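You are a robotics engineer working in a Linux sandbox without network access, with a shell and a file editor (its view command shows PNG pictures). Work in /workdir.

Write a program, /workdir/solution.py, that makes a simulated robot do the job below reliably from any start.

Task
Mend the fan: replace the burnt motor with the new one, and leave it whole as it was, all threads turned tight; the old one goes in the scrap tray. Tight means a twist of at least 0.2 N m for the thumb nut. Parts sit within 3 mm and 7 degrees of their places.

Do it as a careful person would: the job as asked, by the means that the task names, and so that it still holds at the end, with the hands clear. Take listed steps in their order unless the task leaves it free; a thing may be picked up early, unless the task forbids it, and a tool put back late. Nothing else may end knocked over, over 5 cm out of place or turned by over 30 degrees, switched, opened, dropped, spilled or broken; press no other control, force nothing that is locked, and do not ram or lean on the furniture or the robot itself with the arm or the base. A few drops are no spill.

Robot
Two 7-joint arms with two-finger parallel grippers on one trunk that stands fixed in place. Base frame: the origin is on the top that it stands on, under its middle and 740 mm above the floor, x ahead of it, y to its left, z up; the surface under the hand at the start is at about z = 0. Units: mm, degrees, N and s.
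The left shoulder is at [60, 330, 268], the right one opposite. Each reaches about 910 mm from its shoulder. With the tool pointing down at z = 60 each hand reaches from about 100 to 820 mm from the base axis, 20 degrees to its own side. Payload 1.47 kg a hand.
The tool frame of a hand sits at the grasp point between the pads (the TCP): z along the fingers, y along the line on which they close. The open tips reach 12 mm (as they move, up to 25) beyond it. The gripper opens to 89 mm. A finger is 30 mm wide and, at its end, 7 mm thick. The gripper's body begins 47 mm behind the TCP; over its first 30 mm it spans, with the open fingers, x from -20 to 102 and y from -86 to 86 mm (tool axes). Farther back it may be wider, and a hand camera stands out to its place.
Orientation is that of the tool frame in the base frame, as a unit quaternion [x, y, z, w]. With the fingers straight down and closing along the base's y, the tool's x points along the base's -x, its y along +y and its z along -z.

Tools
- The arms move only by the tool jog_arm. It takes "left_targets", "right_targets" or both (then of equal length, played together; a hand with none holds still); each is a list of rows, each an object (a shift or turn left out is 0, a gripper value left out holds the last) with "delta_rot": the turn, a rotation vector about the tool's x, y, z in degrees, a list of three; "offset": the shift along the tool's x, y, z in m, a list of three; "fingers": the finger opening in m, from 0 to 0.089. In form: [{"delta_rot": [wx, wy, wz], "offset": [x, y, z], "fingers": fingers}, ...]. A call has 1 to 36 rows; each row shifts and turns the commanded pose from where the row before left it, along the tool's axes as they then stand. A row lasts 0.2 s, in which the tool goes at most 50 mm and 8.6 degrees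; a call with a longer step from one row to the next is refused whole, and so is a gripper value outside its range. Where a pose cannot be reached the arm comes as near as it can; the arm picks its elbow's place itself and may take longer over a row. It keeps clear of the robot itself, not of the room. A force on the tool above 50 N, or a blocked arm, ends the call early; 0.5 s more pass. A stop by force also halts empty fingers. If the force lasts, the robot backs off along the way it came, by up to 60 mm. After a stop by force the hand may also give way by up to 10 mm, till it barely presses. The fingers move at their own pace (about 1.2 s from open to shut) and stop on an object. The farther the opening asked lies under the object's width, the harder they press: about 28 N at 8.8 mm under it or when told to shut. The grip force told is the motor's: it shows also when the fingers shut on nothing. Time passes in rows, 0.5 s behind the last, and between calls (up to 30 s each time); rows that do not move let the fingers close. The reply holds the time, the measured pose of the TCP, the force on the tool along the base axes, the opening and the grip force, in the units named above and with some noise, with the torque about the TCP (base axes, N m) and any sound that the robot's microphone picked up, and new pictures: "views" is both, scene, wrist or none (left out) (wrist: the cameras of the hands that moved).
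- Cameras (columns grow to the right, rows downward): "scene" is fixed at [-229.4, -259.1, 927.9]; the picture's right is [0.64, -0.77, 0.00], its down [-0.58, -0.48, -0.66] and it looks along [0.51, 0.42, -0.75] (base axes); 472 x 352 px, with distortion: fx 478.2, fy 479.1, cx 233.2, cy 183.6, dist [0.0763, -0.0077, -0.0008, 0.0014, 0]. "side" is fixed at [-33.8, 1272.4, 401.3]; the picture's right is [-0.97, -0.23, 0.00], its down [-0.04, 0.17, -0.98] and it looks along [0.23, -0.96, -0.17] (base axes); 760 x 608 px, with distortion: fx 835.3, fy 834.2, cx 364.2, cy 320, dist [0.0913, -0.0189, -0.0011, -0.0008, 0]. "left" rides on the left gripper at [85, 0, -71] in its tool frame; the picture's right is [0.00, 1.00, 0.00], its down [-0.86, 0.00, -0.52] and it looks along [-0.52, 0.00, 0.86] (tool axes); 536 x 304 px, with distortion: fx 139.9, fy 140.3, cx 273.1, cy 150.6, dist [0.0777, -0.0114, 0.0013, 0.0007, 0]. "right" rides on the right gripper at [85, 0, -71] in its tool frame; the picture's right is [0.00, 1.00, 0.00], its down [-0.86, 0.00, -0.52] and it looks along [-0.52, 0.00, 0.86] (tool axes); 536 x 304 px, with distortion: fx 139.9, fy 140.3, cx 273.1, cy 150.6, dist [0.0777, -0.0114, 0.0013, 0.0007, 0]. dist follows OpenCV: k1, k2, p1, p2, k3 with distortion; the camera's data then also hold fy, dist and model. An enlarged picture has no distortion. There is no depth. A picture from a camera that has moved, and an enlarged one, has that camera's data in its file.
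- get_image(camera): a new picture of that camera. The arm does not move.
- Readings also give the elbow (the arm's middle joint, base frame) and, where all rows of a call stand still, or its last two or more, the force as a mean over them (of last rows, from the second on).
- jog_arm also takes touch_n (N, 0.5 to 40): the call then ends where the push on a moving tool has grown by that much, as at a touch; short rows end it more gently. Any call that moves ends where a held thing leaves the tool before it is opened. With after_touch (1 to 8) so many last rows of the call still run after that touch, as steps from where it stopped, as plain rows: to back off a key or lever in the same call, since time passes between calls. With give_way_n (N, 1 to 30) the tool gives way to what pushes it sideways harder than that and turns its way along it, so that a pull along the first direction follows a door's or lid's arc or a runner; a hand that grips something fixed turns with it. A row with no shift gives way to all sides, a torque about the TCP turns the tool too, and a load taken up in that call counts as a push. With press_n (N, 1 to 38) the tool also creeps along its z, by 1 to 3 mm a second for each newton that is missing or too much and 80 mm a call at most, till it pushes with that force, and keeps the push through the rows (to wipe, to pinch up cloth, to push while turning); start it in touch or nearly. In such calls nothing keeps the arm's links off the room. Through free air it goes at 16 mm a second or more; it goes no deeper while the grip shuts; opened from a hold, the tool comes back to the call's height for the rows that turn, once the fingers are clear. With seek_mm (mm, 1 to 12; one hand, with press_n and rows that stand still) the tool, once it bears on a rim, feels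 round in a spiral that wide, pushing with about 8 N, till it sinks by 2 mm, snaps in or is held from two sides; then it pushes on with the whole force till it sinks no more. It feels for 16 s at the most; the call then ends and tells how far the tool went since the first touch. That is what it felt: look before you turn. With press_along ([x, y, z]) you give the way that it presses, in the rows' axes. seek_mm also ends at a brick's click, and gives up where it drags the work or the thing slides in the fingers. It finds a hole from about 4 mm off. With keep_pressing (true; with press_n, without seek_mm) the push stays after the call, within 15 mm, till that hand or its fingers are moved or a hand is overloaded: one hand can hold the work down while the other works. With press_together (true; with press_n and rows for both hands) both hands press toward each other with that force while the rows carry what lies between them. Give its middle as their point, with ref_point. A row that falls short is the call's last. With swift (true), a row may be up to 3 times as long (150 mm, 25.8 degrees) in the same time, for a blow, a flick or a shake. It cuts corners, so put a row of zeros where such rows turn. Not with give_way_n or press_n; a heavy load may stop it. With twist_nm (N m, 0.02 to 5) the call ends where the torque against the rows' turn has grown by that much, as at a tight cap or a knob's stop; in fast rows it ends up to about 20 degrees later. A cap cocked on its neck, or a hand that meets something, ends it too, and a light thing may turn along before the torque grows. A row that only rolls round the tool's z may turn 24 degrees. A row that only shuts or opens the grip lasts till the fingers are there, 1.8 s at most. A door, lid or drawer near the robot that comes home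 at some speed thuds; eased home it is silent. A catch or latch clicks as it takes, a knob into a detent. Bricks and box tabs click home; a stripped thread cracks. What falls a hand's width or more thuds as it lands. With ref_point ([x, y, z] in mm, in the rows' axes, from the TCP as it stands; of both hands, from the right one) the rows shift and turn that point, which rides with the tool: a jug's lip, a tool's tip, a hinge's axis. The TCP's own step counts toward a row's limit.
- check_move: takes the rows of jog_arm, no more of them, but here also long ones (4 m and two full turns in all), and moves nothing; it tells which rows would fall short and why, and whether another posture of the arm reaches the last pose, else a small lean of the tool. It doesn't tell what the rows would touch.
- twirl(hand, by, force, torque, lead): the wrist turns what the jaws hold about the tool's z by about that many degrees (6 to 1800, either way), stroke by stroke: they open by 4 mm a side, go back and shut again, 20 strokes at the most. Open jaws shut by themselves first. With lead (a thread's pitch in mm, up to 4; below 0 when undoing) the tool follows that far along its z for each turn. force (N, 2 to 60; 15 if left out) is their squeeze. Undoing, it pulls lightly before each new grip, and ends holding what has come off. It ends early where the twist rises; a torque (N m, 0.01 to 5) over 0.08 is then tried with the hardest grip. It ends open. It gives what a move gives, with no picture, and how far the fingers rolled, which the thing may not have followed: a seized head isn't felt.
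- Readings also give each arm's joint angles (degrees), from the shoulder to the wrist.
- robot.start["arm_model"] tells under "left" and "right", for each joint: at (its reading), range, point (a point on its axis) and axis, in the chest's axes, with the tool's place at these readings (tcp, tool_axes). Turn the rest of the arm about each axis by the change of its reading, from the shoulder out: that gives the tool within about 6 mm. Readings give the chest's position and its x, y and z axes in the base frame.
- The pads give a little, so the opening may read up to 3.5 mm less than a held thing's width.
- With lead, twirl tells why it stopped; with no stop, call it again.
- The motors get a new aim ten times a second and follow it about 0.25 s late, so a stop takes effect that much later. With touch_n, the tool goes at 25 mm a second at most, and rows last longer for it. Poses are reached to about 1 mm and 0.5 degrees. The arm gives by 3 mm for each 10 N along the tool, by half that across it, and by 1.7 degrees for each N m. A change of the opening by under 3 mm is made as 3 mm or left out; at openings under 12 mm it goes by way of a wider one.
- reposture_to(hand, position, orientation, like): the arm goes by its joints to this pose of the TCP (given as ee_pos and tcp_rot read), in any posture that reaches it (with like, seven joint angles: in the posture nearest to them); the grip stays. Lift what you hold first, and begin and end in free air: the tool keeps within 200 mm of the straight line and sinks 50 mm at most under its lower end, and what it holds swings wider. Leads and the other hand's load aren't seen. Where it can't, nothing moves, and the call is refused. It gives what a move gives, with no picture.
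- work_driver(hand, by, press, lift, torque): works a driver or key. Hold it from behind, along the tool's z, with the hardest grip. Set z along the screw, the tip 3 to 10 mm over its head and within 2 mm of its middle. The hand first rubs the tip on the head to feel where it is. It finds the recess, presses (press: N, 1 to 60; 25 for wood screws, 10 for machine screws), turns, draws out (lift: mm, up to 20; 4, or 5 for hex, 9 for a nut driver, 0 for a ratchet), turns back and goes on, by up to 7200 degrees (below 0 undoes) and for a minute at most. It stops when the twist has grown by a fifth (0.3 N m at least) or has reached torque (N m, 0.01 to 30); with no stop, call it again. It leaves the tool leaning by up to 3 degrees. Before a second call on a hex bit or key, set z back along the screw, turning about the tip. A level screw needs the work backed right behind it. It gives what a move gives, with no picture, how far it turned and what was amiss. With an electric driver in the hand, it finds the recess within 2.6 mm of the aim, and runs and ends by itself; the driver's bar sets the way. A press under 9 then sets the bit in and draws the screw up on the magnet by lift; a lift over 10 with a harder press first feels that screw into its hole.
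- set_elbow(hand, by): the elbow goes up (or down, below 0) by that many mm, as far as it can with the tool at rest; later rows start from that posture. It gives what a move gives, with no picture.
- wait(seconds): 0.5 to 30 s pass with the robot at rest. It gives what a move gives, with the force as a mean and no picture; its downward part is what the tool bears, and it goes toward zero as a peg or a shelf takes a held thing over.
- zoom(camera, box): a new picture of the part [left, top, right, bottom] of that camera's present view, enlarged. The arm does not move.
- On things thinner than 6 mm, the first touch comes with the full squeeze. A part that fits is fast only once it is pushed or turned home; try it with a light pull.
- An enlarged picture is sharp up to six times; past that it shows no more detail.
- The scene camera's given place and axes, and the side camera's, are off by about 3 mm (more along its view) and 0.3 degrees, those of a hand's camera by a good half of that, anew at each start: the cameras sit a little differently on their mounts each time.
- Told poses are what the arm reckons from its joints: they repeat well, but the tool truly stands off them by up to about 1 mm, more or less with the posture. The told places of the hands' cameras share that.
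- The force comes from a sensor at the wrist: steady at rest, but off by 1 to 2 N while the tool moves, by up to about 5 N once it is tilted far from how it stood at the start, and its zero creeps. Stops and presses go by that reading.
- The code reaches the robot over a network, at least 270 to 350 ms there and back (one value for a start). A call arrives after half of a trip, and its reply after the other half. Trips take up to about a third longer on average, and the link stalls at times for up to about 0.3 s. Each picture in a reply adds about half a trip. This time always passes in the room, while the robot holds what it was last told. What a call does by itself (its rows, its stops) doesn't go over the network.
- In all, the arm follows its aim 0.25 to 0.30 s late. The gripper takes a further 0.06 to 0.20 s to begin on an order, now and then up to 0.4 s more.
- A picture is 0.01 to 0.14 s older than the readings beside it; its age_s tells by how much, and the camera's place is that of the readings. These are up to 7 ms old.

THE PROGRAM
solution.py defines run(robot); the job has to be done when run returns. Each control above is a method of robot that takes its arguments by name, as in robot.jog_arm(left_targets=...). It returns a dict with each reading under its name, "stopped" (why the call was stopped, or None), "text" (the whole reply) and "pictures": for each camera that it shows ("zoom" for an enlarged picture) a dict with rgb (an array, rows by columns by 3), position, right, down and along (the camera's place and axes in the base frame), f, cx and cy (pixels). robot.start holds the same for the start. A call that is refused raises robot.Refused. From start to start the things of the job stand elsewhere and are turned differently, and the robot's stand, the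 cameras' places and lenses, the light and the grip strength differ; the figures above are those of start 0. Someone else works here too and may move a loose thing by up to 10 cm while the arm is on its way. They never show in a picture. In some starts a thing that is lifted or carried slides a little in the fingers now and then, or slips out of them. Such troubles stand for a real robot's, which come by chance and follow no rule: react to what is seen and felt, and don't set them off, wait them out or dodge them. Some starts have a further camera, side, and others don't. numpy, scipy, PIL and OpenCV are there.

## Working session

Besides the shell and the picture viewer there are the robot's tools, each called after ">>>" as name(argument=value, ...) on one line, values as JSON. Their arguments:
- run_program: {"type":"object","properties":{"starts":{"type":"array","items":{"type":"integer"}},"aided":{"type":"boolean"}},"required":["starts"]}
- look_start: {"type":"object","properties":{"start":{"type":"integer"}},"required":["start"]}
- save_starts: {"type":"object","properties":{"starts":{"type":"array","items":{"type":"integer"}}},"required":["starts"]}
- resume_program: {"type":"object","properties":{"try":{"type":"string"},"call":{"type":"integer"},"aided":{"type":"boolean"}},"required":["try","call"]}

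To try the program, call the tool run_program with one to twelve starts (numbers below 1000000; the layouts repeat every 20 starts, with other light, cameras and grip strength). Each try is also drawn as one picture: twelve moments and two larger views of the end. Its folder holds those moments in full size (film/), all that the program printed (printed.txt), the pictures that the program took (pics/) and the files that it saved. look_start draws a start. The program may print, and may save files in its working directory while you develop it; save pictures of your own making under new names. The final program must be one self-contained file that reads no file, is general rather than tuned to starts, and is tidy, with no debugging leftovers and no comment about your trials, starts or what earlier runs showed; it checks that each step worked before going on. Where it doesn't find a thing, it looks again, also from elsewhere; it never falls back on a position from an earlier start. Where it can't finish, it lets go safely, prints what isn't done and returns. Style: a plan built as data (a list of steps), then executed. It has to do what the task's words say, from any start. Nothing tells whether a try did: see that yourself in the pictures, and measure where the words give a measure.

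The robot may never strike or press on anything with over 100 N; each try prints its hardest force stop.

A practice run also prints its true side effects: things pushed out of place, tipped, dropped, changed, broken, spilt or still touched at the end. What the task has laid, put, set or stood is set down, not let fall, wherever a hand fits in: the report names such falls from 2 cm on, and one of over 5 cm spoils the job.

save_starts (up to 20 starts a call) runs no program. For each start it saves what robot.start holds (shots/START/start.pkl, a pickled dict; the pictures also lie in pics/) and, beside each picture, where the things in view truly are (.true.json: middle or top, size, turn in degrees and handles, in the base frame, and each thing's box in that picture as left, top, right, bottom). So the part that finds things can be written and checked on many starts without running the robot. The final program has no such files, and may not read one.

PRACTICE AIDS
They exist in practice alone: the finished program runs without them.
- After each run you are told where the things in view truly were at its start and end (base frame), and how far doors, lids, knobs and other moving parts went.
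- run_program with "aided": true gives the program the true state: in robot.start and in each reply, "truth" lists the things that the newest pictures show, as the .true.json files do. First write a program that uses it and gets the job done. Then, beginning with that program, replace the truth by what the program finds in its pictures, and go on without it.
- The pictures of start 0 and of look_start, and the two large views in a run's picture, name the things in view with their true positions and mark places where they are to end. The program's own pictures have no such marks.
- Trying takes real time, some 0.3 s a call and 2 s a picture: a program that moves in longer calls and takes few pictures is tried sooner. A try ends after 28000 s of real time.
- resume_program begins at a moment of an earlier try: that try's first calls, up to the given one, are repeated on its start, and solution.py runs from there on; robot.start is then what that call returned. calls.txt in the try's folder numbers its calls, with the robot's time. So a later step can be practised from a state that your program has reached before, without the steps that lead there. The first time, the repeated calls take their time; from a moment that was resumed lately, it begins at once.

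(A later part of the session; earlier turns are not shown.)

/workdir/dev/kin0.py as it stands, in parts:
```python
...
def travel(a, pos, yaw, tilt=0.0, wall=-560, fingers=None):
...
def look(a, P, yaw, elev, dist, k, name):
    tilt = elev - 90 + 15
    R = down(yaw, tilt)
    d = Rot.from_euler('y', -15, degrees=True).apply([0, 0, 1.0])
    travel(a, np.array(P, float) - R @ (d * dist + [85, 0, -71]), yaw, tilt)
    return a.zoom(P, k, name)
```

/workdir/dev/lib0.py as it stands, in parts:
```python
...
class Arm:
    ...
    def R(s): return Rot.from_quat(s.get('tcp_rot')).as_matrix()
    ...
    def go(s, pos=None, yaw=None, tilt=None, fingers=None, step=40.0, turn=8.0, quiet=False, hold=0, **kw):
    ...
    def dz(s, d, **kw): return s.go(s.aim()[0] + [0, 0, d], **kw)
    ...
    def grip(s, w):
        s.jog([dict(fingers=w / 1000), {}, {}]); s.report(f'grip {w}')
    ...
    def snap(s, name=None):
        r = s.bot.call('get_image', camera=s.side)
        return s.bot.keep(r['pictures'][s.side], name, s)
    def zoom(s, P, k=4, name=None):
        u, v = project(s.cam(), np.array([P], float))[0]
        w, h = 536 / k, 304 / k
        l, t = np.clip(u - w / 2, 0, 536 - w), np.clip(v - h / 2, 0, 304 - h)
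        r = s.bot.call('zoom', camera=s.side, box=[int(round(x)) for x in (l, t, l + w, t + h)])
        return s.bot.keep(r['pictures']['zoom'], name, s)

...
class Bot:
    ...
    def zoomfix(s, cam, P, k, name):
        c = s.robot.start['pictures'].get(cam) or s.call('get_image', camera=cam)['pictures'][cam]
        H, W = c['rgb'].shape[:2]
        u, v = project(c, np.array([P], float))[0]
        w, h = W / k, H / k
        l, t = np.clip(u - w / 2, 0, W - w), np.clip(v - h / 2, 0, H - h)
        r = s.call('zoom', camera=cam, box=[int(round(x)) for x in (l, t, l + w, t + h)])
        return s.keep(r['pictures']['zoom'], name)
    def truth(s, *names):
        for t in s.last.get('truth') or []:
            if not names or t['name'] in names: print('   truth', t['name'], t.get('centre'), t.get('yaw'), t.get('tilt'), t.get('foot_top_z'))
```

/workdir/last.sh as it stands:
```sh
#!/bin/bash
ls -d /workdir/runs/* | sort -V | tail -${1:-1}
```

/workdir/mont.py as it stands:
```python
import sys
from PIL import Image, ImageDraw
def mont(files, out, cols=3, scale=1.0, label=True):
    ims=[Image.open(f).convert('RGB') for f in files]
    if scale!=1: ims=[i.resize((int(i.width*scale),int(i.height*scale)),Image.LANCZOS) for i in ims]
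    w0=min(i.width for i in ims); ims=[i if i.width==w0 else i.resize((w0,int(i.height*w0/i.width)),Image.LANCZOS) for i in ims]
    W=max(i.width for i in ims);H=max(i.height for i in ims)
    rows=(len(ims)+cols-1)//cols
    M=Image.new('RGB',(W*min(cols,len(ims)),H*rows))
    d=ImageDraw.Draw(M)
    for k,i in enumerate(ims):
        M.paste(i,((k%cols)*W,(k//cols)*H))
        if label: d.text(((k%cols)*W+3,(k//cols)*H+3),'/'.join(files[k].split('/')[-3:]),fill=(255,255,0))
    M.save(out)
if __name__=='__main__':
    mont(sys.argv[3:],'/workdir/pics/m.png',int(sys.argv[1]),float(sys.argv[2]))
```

```bash
cd /workdir; d=$(./last.sh); python3 mont.py 3 1.1 $d/p0*.png; cat $d/calls.txt | tail -1;  head -14 $d/printed.txt | cut -c1-170
```

```text
141 621.6 s zoom
[1] go [310. -60. 230.] None None {} t=579.1 right pos=[309.7 -59.1 229.9] yaw=-179.9 tilt=-0.1 F=[-0.1  0.4 -0.3] T=[-0.07 -0.01  0.  ] w=36.0 gf=0.1 j=[ 41 -20   6 136 
[2] travel [180.  113.5 230. ] 92.0 0.0 like [ 75.  -2.   0. 119.  -0.  63. 163.] t=582.4 right pos=[180.  113.9 229.8] yaw=91.9 tilt=0.0 F=[-0.2  0.4 -0.2] T=[-0.06 -0.0
[3] grip 46 t=584.3 right pos=[180.3 113.6 229.8] yaw=91.9 tilt=0.0 F=[-0.2  0.3 -0.3] T=[-0.04 -0.03  0.  ] w=46.0 gf=0.1 j=[ 68  -2   7 119   0  63 163] el=[  70 -288  
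[4] go [180.  113.5  70. ] None None {} t=586.0 right pos=[179.5 114.1  69.6] yaw=91.8 tilt=0.0 F=[0.2 0.4 0.1] T=[-0.05  0.03  0.  ] w=46.0 gf=0.0 j=[ 72  13   3 130  -1
[5] grip 0 t=587.8 right pos=[179.8 113.3  69.7] yaw=91.8 tilt=-0.1 F=[ 0.   0.2 -0.1] T=[-0.02  0.    0.  ] w=34.0 gf=28.2 j=[ 72  12   3 130  -1  37 164] el=[  93 -220 
[6] go [180.  113.5  73. ] None None {} t=589.3 right pos=[179.5 113.9  72.3] yaw=91.9 tilt=0.0 F=[-0.2  0.4 -0.6] T=[-0.05 -0.02  0.  ] w=34.0 gf=27.8 j=[ 72  12   3 130
[7] go [180.  113.5  76. ] None None {} t=590.8 right pos=[180.3 113.8  76.1] yaw=91.8 tilt=0.0 F=[ 0.1  0.5 -0.6] T=[-0.08  0.02 -0.01] w=34.0 gf=27.5 j=[ 72  12   3 130
[8] go [180.  113.5  79. ] None None {} t=592.2 right pos=[180.4 113.6  78.7] yaw=91.8 tilt=0.0 F=[ 0.   0.6 -0.9] T=[-0.08  0.    0.  ] w=34.0 gf=28.0 j=[ 72  11   3 130
[9] go [180.  113.5  82. ] None None {} t=593.7 right pos=[180.1 113.3  82.5] yaw=91.8 tilt=0.0 F=[-0.2  0.3 -1. ] T=[-0.03 -0.02  0.  ] w=34.0 gf=28.1 j=[ 72  11   3 130
[10] go [180.  113.5  85. ] None None {} t=595.2 right pos=[180.  113.5  84.8] yaw=91.8 tilt=0.0 F=[-0.1  0.1 -1. ] T=[ 0.   -0.01  0.  ] w=34.0 gf=28.0 j=[ 72  11   3 13
[11] go [180.  113.5 135. ] None None {} t=596.4 right pos=[179.8 112.8 134.7] yaw=91.9 tilt=0.2 F=[ 0.   0.3 -0.8] T=[-0.03  0.    0.  ] w=34.0 gf=28.4 j=[ 72   5   3 12
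   truth grommet [180.0, 113.0, 45.0] -88.0 0 [38.0, 53.0]
   truth motor bridge [180.0, 113.0, 111.0] -88.0 0 [105.0, 117.0]
   truth burnt motor [194.0, 114.0, 47.0] -88.0 0 [6.0, 88.0]
```

View /workdir/pics/m.png

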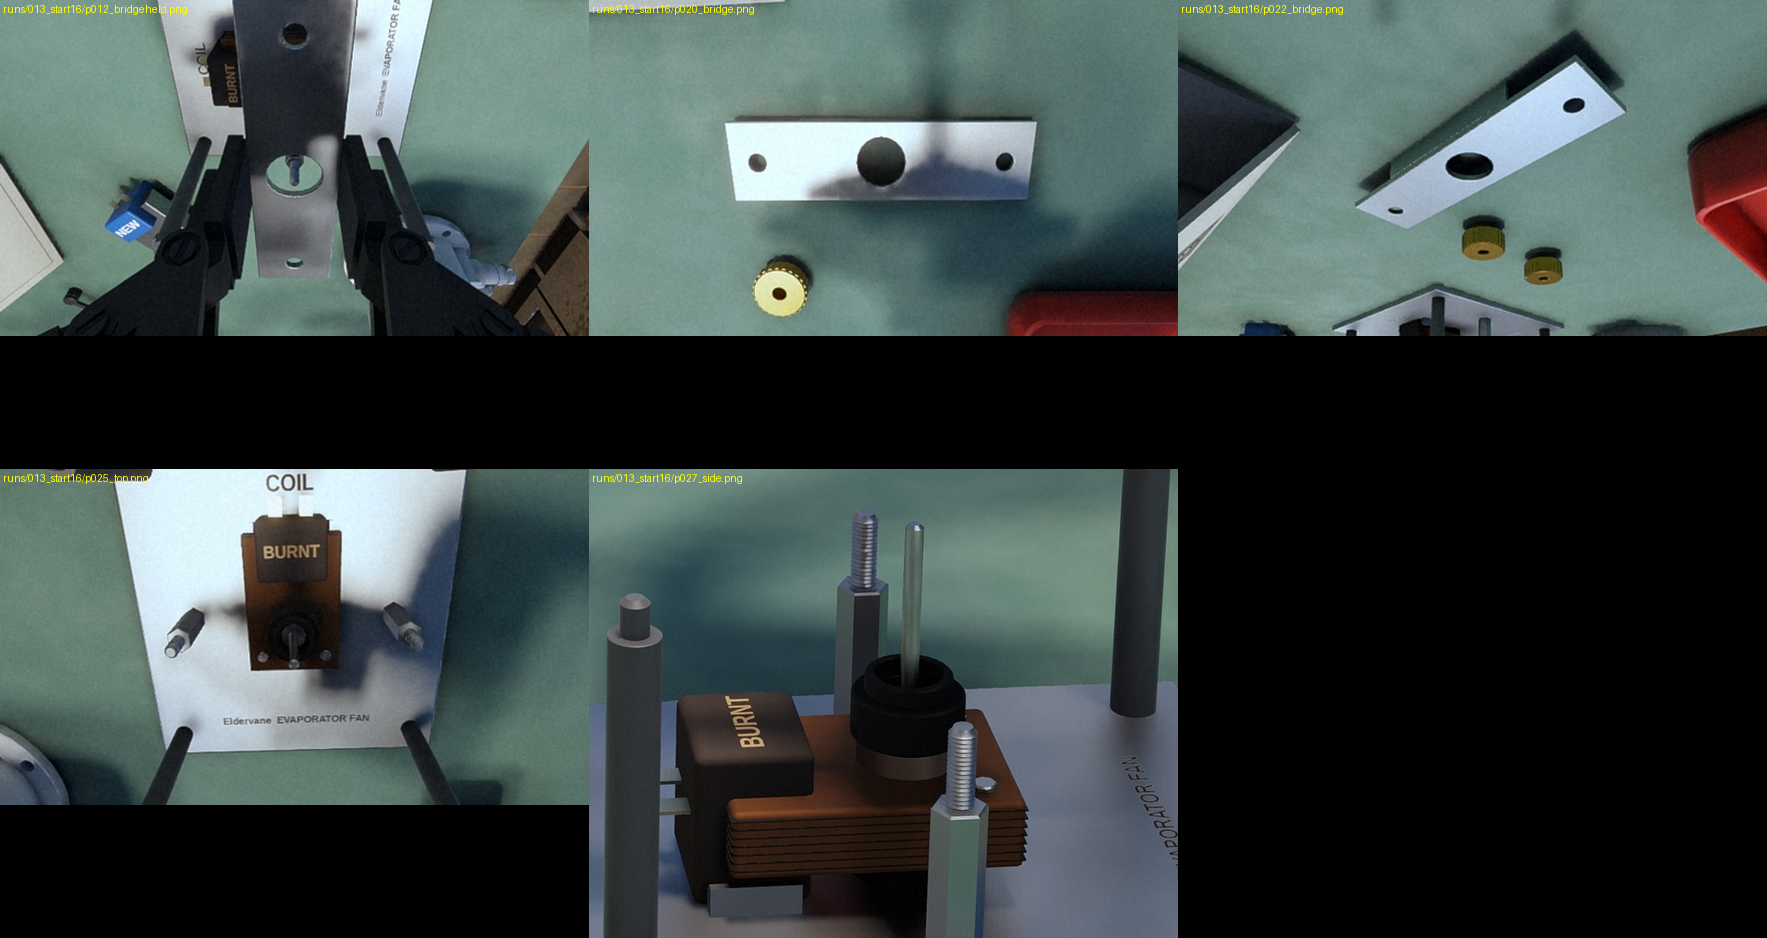

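```bash
cd /workdir; cat > dev/e10.py <<'EOF'
def run(robot):
    b = Bot(robot); L, R = b.L, b.Rt
    F = np.array([180, 113.4, 0.]); a = 2.0
    R.go(F + [0, 0, 200], 180 + a, 0, fingers=36)
    R.go(F + [0, 0, 64])
    R.grip(0)
    for i in range(6): R.dz(2, step=1)
    b.truth('grommet', 'burnt motor')
    R.dz(50)
    R.zoom(R.pos + [0, 0, -20], 4, 'grommetheld'); b.truth('grommet', 'burnt motor')
    R.dz(80)
    travel(R, [230, -120, 200], 180)
    R.go([230, -120, 40]); R.go([230, -120, 22], touch_n=2); R.grip(36); R.dz(170)
    look(R, [230, -120, 10], 180, 70, 150, 6, 'grommet')
    R.go([250, -100, 230], 180, 0)
    travel(R, F + [14, 0.5, 230], 180 + a, fingers=58)
    R.zoom(F+[10,0,35], 4, 'burnt')
    R.go(F + [14, 0.5, 80]); R.go(F + [14, 0.5, 41], touch_n=4)
    R.grip(0)
    for i in range(6): R.dz(2, step=1)
    b.truth('fan frame', 'burnt motor')
    R.dz(60)
    R.zoom(R.pos + [0, 0, -10], 2, 'motorheld')
    b.zoomfix('side', F+[0,0,60], 4, 'side')
    R.dz(100)
    travel(R, [255, -250, 150], 180)
    R.go([255, -250, 50]); R.go([255, -250, 30], touch_n=3); R.grip(58); R.dz(120)
    R.snap('tray')
    travel(R, [250, -100, 230], 180)
    look(R, F+[0,0,10], 180, 75, 240, 4, 'seat')
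    b.zoomfix('side', F+[10,0,25], 6, 'side')
    b.zoomfix('side', [295,269,40], 6, 'sidenew')
    b.truth('fan frame', 'grommet', 'burnt motor')
EOF
cat dev/lib0.py dev/kin0.py dev/model16.py dev/e10.py > solution.py
```

```text
(no output)
```

>>> resume_program(try="013_start16", call=141, aided=true)

```text
start 16: the program ran to its end; ended at 691 s after 50 calls; force stops 0; side effects: none; picture: runs/014_start16/film.png
truly, at the start (base frame, mm): new motor middle [295.0, 269.0, 41.0], turned -140.0 degrees; grommet middle [180.0, 110.0, 45.0], turned -90.0 degrees; motor bridge middle [180.0, 110.0, 46.0], turned -90.0 degrees; fan wheel middle [181.0, 109.0, 86.0], turned -90.0 degrees; thumb nut middle [180.0, 164.0, 60.0], turned -90.0 degrees; thumb nut middle [180.0, 56.0, 60.0], turned -90.0 degrees; fan guard middle [180.0, 110.0, 112.0], turned -90.0 degrees; burnt motor middle [194.0, 110.0, 47.0], turned -90.0 degrees; scrap top [240.0, -250.0, 4.0], turned -90.0 degrees; leaflet middle [518.0, 142.0, 133.0], turned -87.0 degrees; fan frame middle [180.0, 110.0, 53.0], turned -90.0 degrees
truly, at the end (base frame, mm): new motor middle [295.0, 269.0, 41.0], turned -140.0 degrees; grommet middle [229.0, -120.0, 7.0], turned -90.0 degrees; motor bridge middle [370.0, -110.0, 6.0], turned -90.0 degrees; fan wheel middle [352.0, 638.0, 16.0], turned -89.0 degrees; thumb nut middle [310.0, -60.0, 9.0], turned 91.0 degrees; thumb nut middle [250.0, -60.0, 9.0], turned -89.0 degrees; fan guard middle [352.0, 480.0, 14.0], turned -89.0 degrees; burnt motor middle [255.0, -250.0, 45.0], turned -90.0 degrees; scrap top [240.0, -250.0, 4.0], turned -90.0 degrees; fan frame middle [180.0, 113.0, 53.0], turned -88.0 degrees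; leaflet middle [518.0, 142.0, 133.0], turned -87.0 degrees; scrap tray middle [240.0, -250.0, 18.0], turned -90.0 degrees
] T=[-0.03 -0.02  0.  ] w=46.0 gf=27.6 j=[ 71  16   2 130  -1  35  72] el=[ 100 -208  536] 
   truth burnt motor [194.0, 114.0, 58.0] -88.0 0 [17.0, 99.0]
   truth fan frame [180.0, 113.0, 53.0] -88.0 0 [0.0, 106.0]
[33] go [194.  113.9 113. ] None None {} t=672.2 right pos=[193.6 113.  113.5] yaw=-178.2 tilt=-0.0 F=[-0.3  0.4 -3. ] T=[-0.06 -0.03  0.  ] w=46.0 gf=27.4 j=[ 71   8   3 128  -1  44  72] el=[  88 -242  551] 
[37] go [194.  113.9 213. ] None None {} t=675.2 right pos=[194.1 114.  213.2] yaw=-178.2 tilt=-0.0 F=[-0.3  0.3 -3. ] T=[-0.04 -0.02  0.  ] w=46.0 gf=27.2 j=[ 70   0   4 120   0  61  71] el=[  75 -280  561] 
[38] travel [ 255 -250  150] 180 0.0 like [ 13. -54.  10. 171.   9.  64.  15.] t=677.6 right pos=[ 254.7 -250.2  149.6] yaw=179.8 tilt=-0.1 F=[-0.1  0.4 -3. ] T=[-0.05  0.    0.  ] w=46.0 gf=27.3 j=[ 13 -54  10 171   9  64  15] el=[-145 -368  481] 
[39] go [ 255. -250.   50.] None None {} t=679.1 right pos=[ 255.1 -249.4   50. ] yaw=179.9 tilt=-0.1 F=[-0.3  0.4 -2.8] T=[-0.06 -0.02  0.  ] w=46.0 gf=27.3 j=[ 15 -34  13 180  13  34  15] el=[ -58 -349  541] 
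[40] go [ 255. -250.   30.] None None {'touch_n': 3} t=680.7 right pos=[ 254.4 -250.1   39.7] yaw=179.9 tilt=-0.1 F=[-0.1  0.4 -2.8] T=[-0.05  0.    0.  ] w=46.0 gf=27.9 j=[ 15 -30  13 180  13  30  14] el=[ -41 -345  548] stopped in row 1 (right hand): the force on the tool changed by as much as was asked; the commanded pose now l
[41] grip 58 t=682.6 right pos=[ 254.8 -250.    39.7] yaw=179.9 tilt=-0.1 F=[-0.1  0.3  0. ] T=[-0.04 -0.01  0.  ] w=57.6 gf=0.0 j=[ 15 -30  13 180  13  30  14] el=[ -40 -344  548] 
[42] go [ 254.82 -250.05  159.7 ] None None {} t=684.0 right pos=[ 254.6 -249.7  159.8] yaw=179.9 tilt=0.1 F=[-0.2  0.2  0.5] T=[-0.02 -0.02 -0.01] w=57.6 gf=0.1 j=[ 13 -55  10 170   9  66  15] el=[-149 -369  477] 
[44] travel [ 250 -100  230] 180 0.0 like [ 27. -37.  20. 147.  13.  69.  38.] t=686.2 right pos=[249.4 -99.2 230.3] yaw=180.0 tilt=-0.2 F=[-0.3  0.3 -0.2] T=[-0.03 -0.04  0.  ] w=57.6 gf=0.0 j=[ 27 -37  20 147  13  69  38] el=[ -71 -375  532] 
[45] travel [157.12 113.4  170.82] 180 0 like [ 78.   1.   0. 126.  -0.  53.  78.] t=688.4 right pos=[157.  113.6 170.6] yaw=-179.9 tilt=0.1 F=[-0.3  0.2  0.2] T=[-0.03 -0.04  0.  ] w=57.6 gf=0.0 j=[ 70   1   8 126   0  54  78] el=[  73 -274  560] 
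   truth grommet [229.0, -120.0, 7.0] -90.0 0 [0.0, 15.0]
   truth burnt motor [255.0, -250.0, 45.0] -90.0 0 [4.0, 86.0]
   truth fan frame [180.0, 113.0, 53.0] -88.0 0 [0.0, 106.0]
```

```bash
cd /workdir; d=$(./last.sh); python3 mont.py 3 1.1 $d/p0*.png; cat $d/calls.txt | tail -1;  head -42 $d/printed.txt | sed -e 's/None None//' -e 's/yaw=.*F=/F=/' -e 's/ j=.*//' | cut -c1-170
```

```text
191 690.8 s zoom
[1] go [180.  113.4 200. ] 182.0 0 {} t=623.3 right pos=[180.3 113.4 199.6] F=[ 0.   0.2 -0.1] T=[-0.02  0.    0.  ] w=36.4 gf=0.1
[2] go [180.  113.4  64. ]  {} t=625.0 right pos=[180.2 112.8  63.9] F=[-0.1  0.1  0.1] T=[-0.01  0.    0.  ] w=36.4 gf=0.1
[3] grip 0 t=627.1 right pos=[180.6 112.7  63.7] F=[-0.2  0.1  0.1] T=[-0.01 -0.02  0.  ] w=24.8 gf=28.1
[4] go [180.  113.4  66. ]  {} t=628.3 right pos=[180.7 112.7  65.8] F=[-0.2  0.2  0. ] T=[-0.02 -0.02  0.  ] w=24.8 gf=28.3
[5] go [180.  113.4  68. ]  {} t=629.6 right pos=[180.6 113.8  67.9] F=[0.  0.1 0.1] T=[-0.04 -0.02  0.  ] w=24.8 gf=28.2
[6] go [180.  113.4  70. ]  {} t=630.9 right pos=[180.7 113.3  70.1] F=[-0.2  0.4 -0.1] T=[-0.05 -0.02  0.  ] w=24.8 gf=27.8
[7] go [180.  113.4  72. ]  {} t=632.2 right pos=[180.5 113.3  72. ] F=[-0.3  0.4  0. ] T=[-0.05 -0.04  0.  ] w=24.8 gf=27.8
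[8] go [180.  113.4  74. ]  {} t=633.5 right pos=[180.5 112.9  73.9] F=[-0.2  0.2 -0.2] T=[-0.03 -0.02  0.  ] w=24.8 gf=27.5
[9] go [180.  113.4  76. ]  {} t=634.7 right pos=[180.3 113.1  76. ] F=[-0.2  0.5 -0.2] T=[-0.06 -0.03  0.  ] w=24.8 gf=28.5
   truth grommet [180.0, 113.0, 58.0] -88.0 0 [50.0, 65.0]
   truth burnt motor [194.0, 113.0, 47.0] -88.0 0 [6.0, 88.0]
[10] go [180.  113.4 126. ]  {} t=636.0 right pos=[180.8 112.8 125.8] F=[-0.3  0.3 -0.2] T=[-0.04 -0.04  0.  ] w=24.8 gf=28.3
   truth grommet [180.0, 113.0, 108.0] -88.0 0 [100.0, 115.0]
   truth burnt motor [194.0, 113.0, 47.0] -88.0 0 [6.0, 88.0]
[12] go [180.  113.4 206. ]  {} t=637.7 right pos=[180.2 112.4 205.5] F=[ 0.   0.3 -0.3] T=[-0.05  0.    0.  ] w=24.8 gf=27.8
[13] travel [ 230 -120  200] 180 0.0 like [ 29. -42.  20. 155.  15.  66.  38.] t=639.8 right pos=[ 230.8 -120.4  199.9] F=[-0.2  0.4  0.1] T=[-0.06 -0.02  0.  ] w=24.8 gf
[14] go [ 230. -120.   40.]  {} t=641.5 right pos=[ 230.  -120.3   40.5] F=[-0.1  0.2  0.2] T=[-0.03 -0.01  0.  ] w=24.8 gf=27.7
[15] go [ 230. -120.   22.]  {'touch_n': 2} t=643.3 right pos=[ 230.1 -119.8   25.4] F=[-0.4  0.3 -0.1] T=[-0.05 -0.04  0.  ] w=24.8 gf=28.3
[16] grip 36 t=645.2 right pos=[ 230.3 -119.7   25.4] F=[-0.3  0.4 -0.1] T=[-0.05 -0.04  0.  ] w=36.0 gf=0.0
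[17] go [ 230.34 -119.76  195.43]  {} t=647.0 right pos=[ 230.3 -119.9  194.9] F=[-0.2  0.2 -0.2] T=[-0.03 -0.03  0.  ] w=36.0 gf=0.1
[18] travel [ 190.44 -120.     87.63] 180 -5 like [ 38. -30.  20. 168.  20.  45.  41.] t=648.5 right pos=[ 191.1 -120.1   88.3] F=[-0.3  0.3  0. ] T=[-0.05 -0.04  0.01] w
[20] go [ 250. -100.  230.] 180 0 {} t=651.5 right pos=[250.  -99.6 229.2] F=[-0.3  0.5 -0.2] T=[-0.07 -0.04  0.  ] w=36.0 gf=0.1
[21] travel [194.  113.9 230. ] 182.0 0.0 like [ 73.  -1.   0. 118.  -0.  63.  71.] t=654.2 right pos=[195.1 113.  229.4] F=[-0.3  0.3  0. ] T=[-0.04 -0.03  0.  ] w=36.0 
[22] grip 58 t=656.8 right pos=[193.5 114.1 229.4] F=[-0.4  0.3 -0.1] T=[-0.03 -0.06  0.01] w=58.0 gf=0.1
[24] go [194.  113.9  80. ]  {} t=659.0 right pos=[193.8 114.1  80. ] F=[ 0.   0.3 -0.1] T=[-0.04  0.    0.  ] w=58.0 gf=0.1
[25] go [194.  113.9  41. ]  {'touch_n': 4} t=661.4 right pos=[193.8 114.6  41.6] F=[-1.  -0.1  3.2] T=[-0.05 -0.02 -0.04] w=58.0 gf=0.1
[26] grip 0 t=663.5 right pos=[193.9 113.7  41.7] F=[-0.6  0.2  3.7] T=[-0.19 -0.02 -0.01] w=46.0 gf=27.7
[27] go [194.  113.9  43. ]  {} t=664.7 right pos=[193.7 113.   41.7] F=[-0.2  0.5 -1.7] T=[-0.1  -0.01  0.  ] w=46.0 gf=27.7
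[28] go [194.  113.9  45. ]  {} t=666.0 right pos=[194.  113.3  44. ] F=[-0.2  0.4 -3. ] T=[-0.05 -0.01  0.  ] w=46.0 gf=27.5
[29] go [194.  113.9  47. ]  {} t=667.2 right pos=[193.7 114.4  46.2] F=[-0.1 -0.1 -2.7] T=[-0.03 -0.02  0.  ] w=46.0 gf=27.8
[30] go [194.  113.9  49. ]  {} t=668.5 right pos=[193.5 114.1  48.4] F=[-0.1  0.6 -2.9] T=[-0.08  0.01 -0.01] w=46.0 gf=27.7
[31] go [194.  113.9  51. ]  {} t=669.7 right pos=[193.5 113.9  50.6] F=[-0.4  0.3 -3. ] T=[-0.05 -0.04  0.  ] w=46.0 gf=27.3
[32] go [194.  113.9  53. ]  {} t=671.0 right pos=[194.6 113.9  53. ] F=[-0.3  0.3 -2.9] T=[-0.03 -0.02  0.  ] w=46.0 gf=27.6
   truth burnt motor [194.0, 114.0, 58.0] -88.0 0 [17.0, 99.0]
   truth fan frame [180.0, 113.0, 53.0] -88.0 0 [0.0, 106.0]
[33] go [194.  113.9 113. ]  {} t=672.2 right pos=[193.6 113.  113.5] F=[-0.3  0.4 -3. ] T=[-0.06 -0.03  0.  ] w=46.0 gf=27.4
[37] go [194.  113.9 213. ]  {} t=675.2 right pos=[194.1 114.  213.2] F=[-0.3  0.3 -3. ] T=[-0.04 -0.02  0.  ] w=46.0 gf=27.2
[38] travel [ 255 -250  150] 180 0.0 like [ 13. -54.  10. 171.   9.  64.  15.] t=677.6 right pos=[ 254.7 -250.2  149.6] F=[-0.1  0.4 -3. ] T=[-0.05  0.    0.  ] w=46.0 gf
[39] go [ 255. -250.   50.]  {} t=679.1 right pos=[ 255.1 -249.4   50. ] F=[-0.3  0.4 -2.8] T=[-0.06 -0.02  0.  ] w=46.0 gf=27.3
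[40] go [ 255. -250.   30.]  {'touch_n': 3} t=680.7 right pos=[ 254.4 -250.1   39.7] F=[-0.1  0.4 -2.8] T=[-0.05  0.    0.  ] w=46.0 gf=27.9
[41] grip 58 t=682.6 right pos=[ 254.8 -250.    39.7] F=[-0.1  0.3  0. ] T=[-0.04 -0.01  0.  ] w=57.6 gf=0.0
[42] go [ 254.82 -250.05  159.7 ]  {} t=684.0 right pos=[ 254.6 -249.7  159.8] F=[-0.2  0.2  0.5] T=[-0.02 -0.02 -0.01] w=57.6 gf=0.1
```

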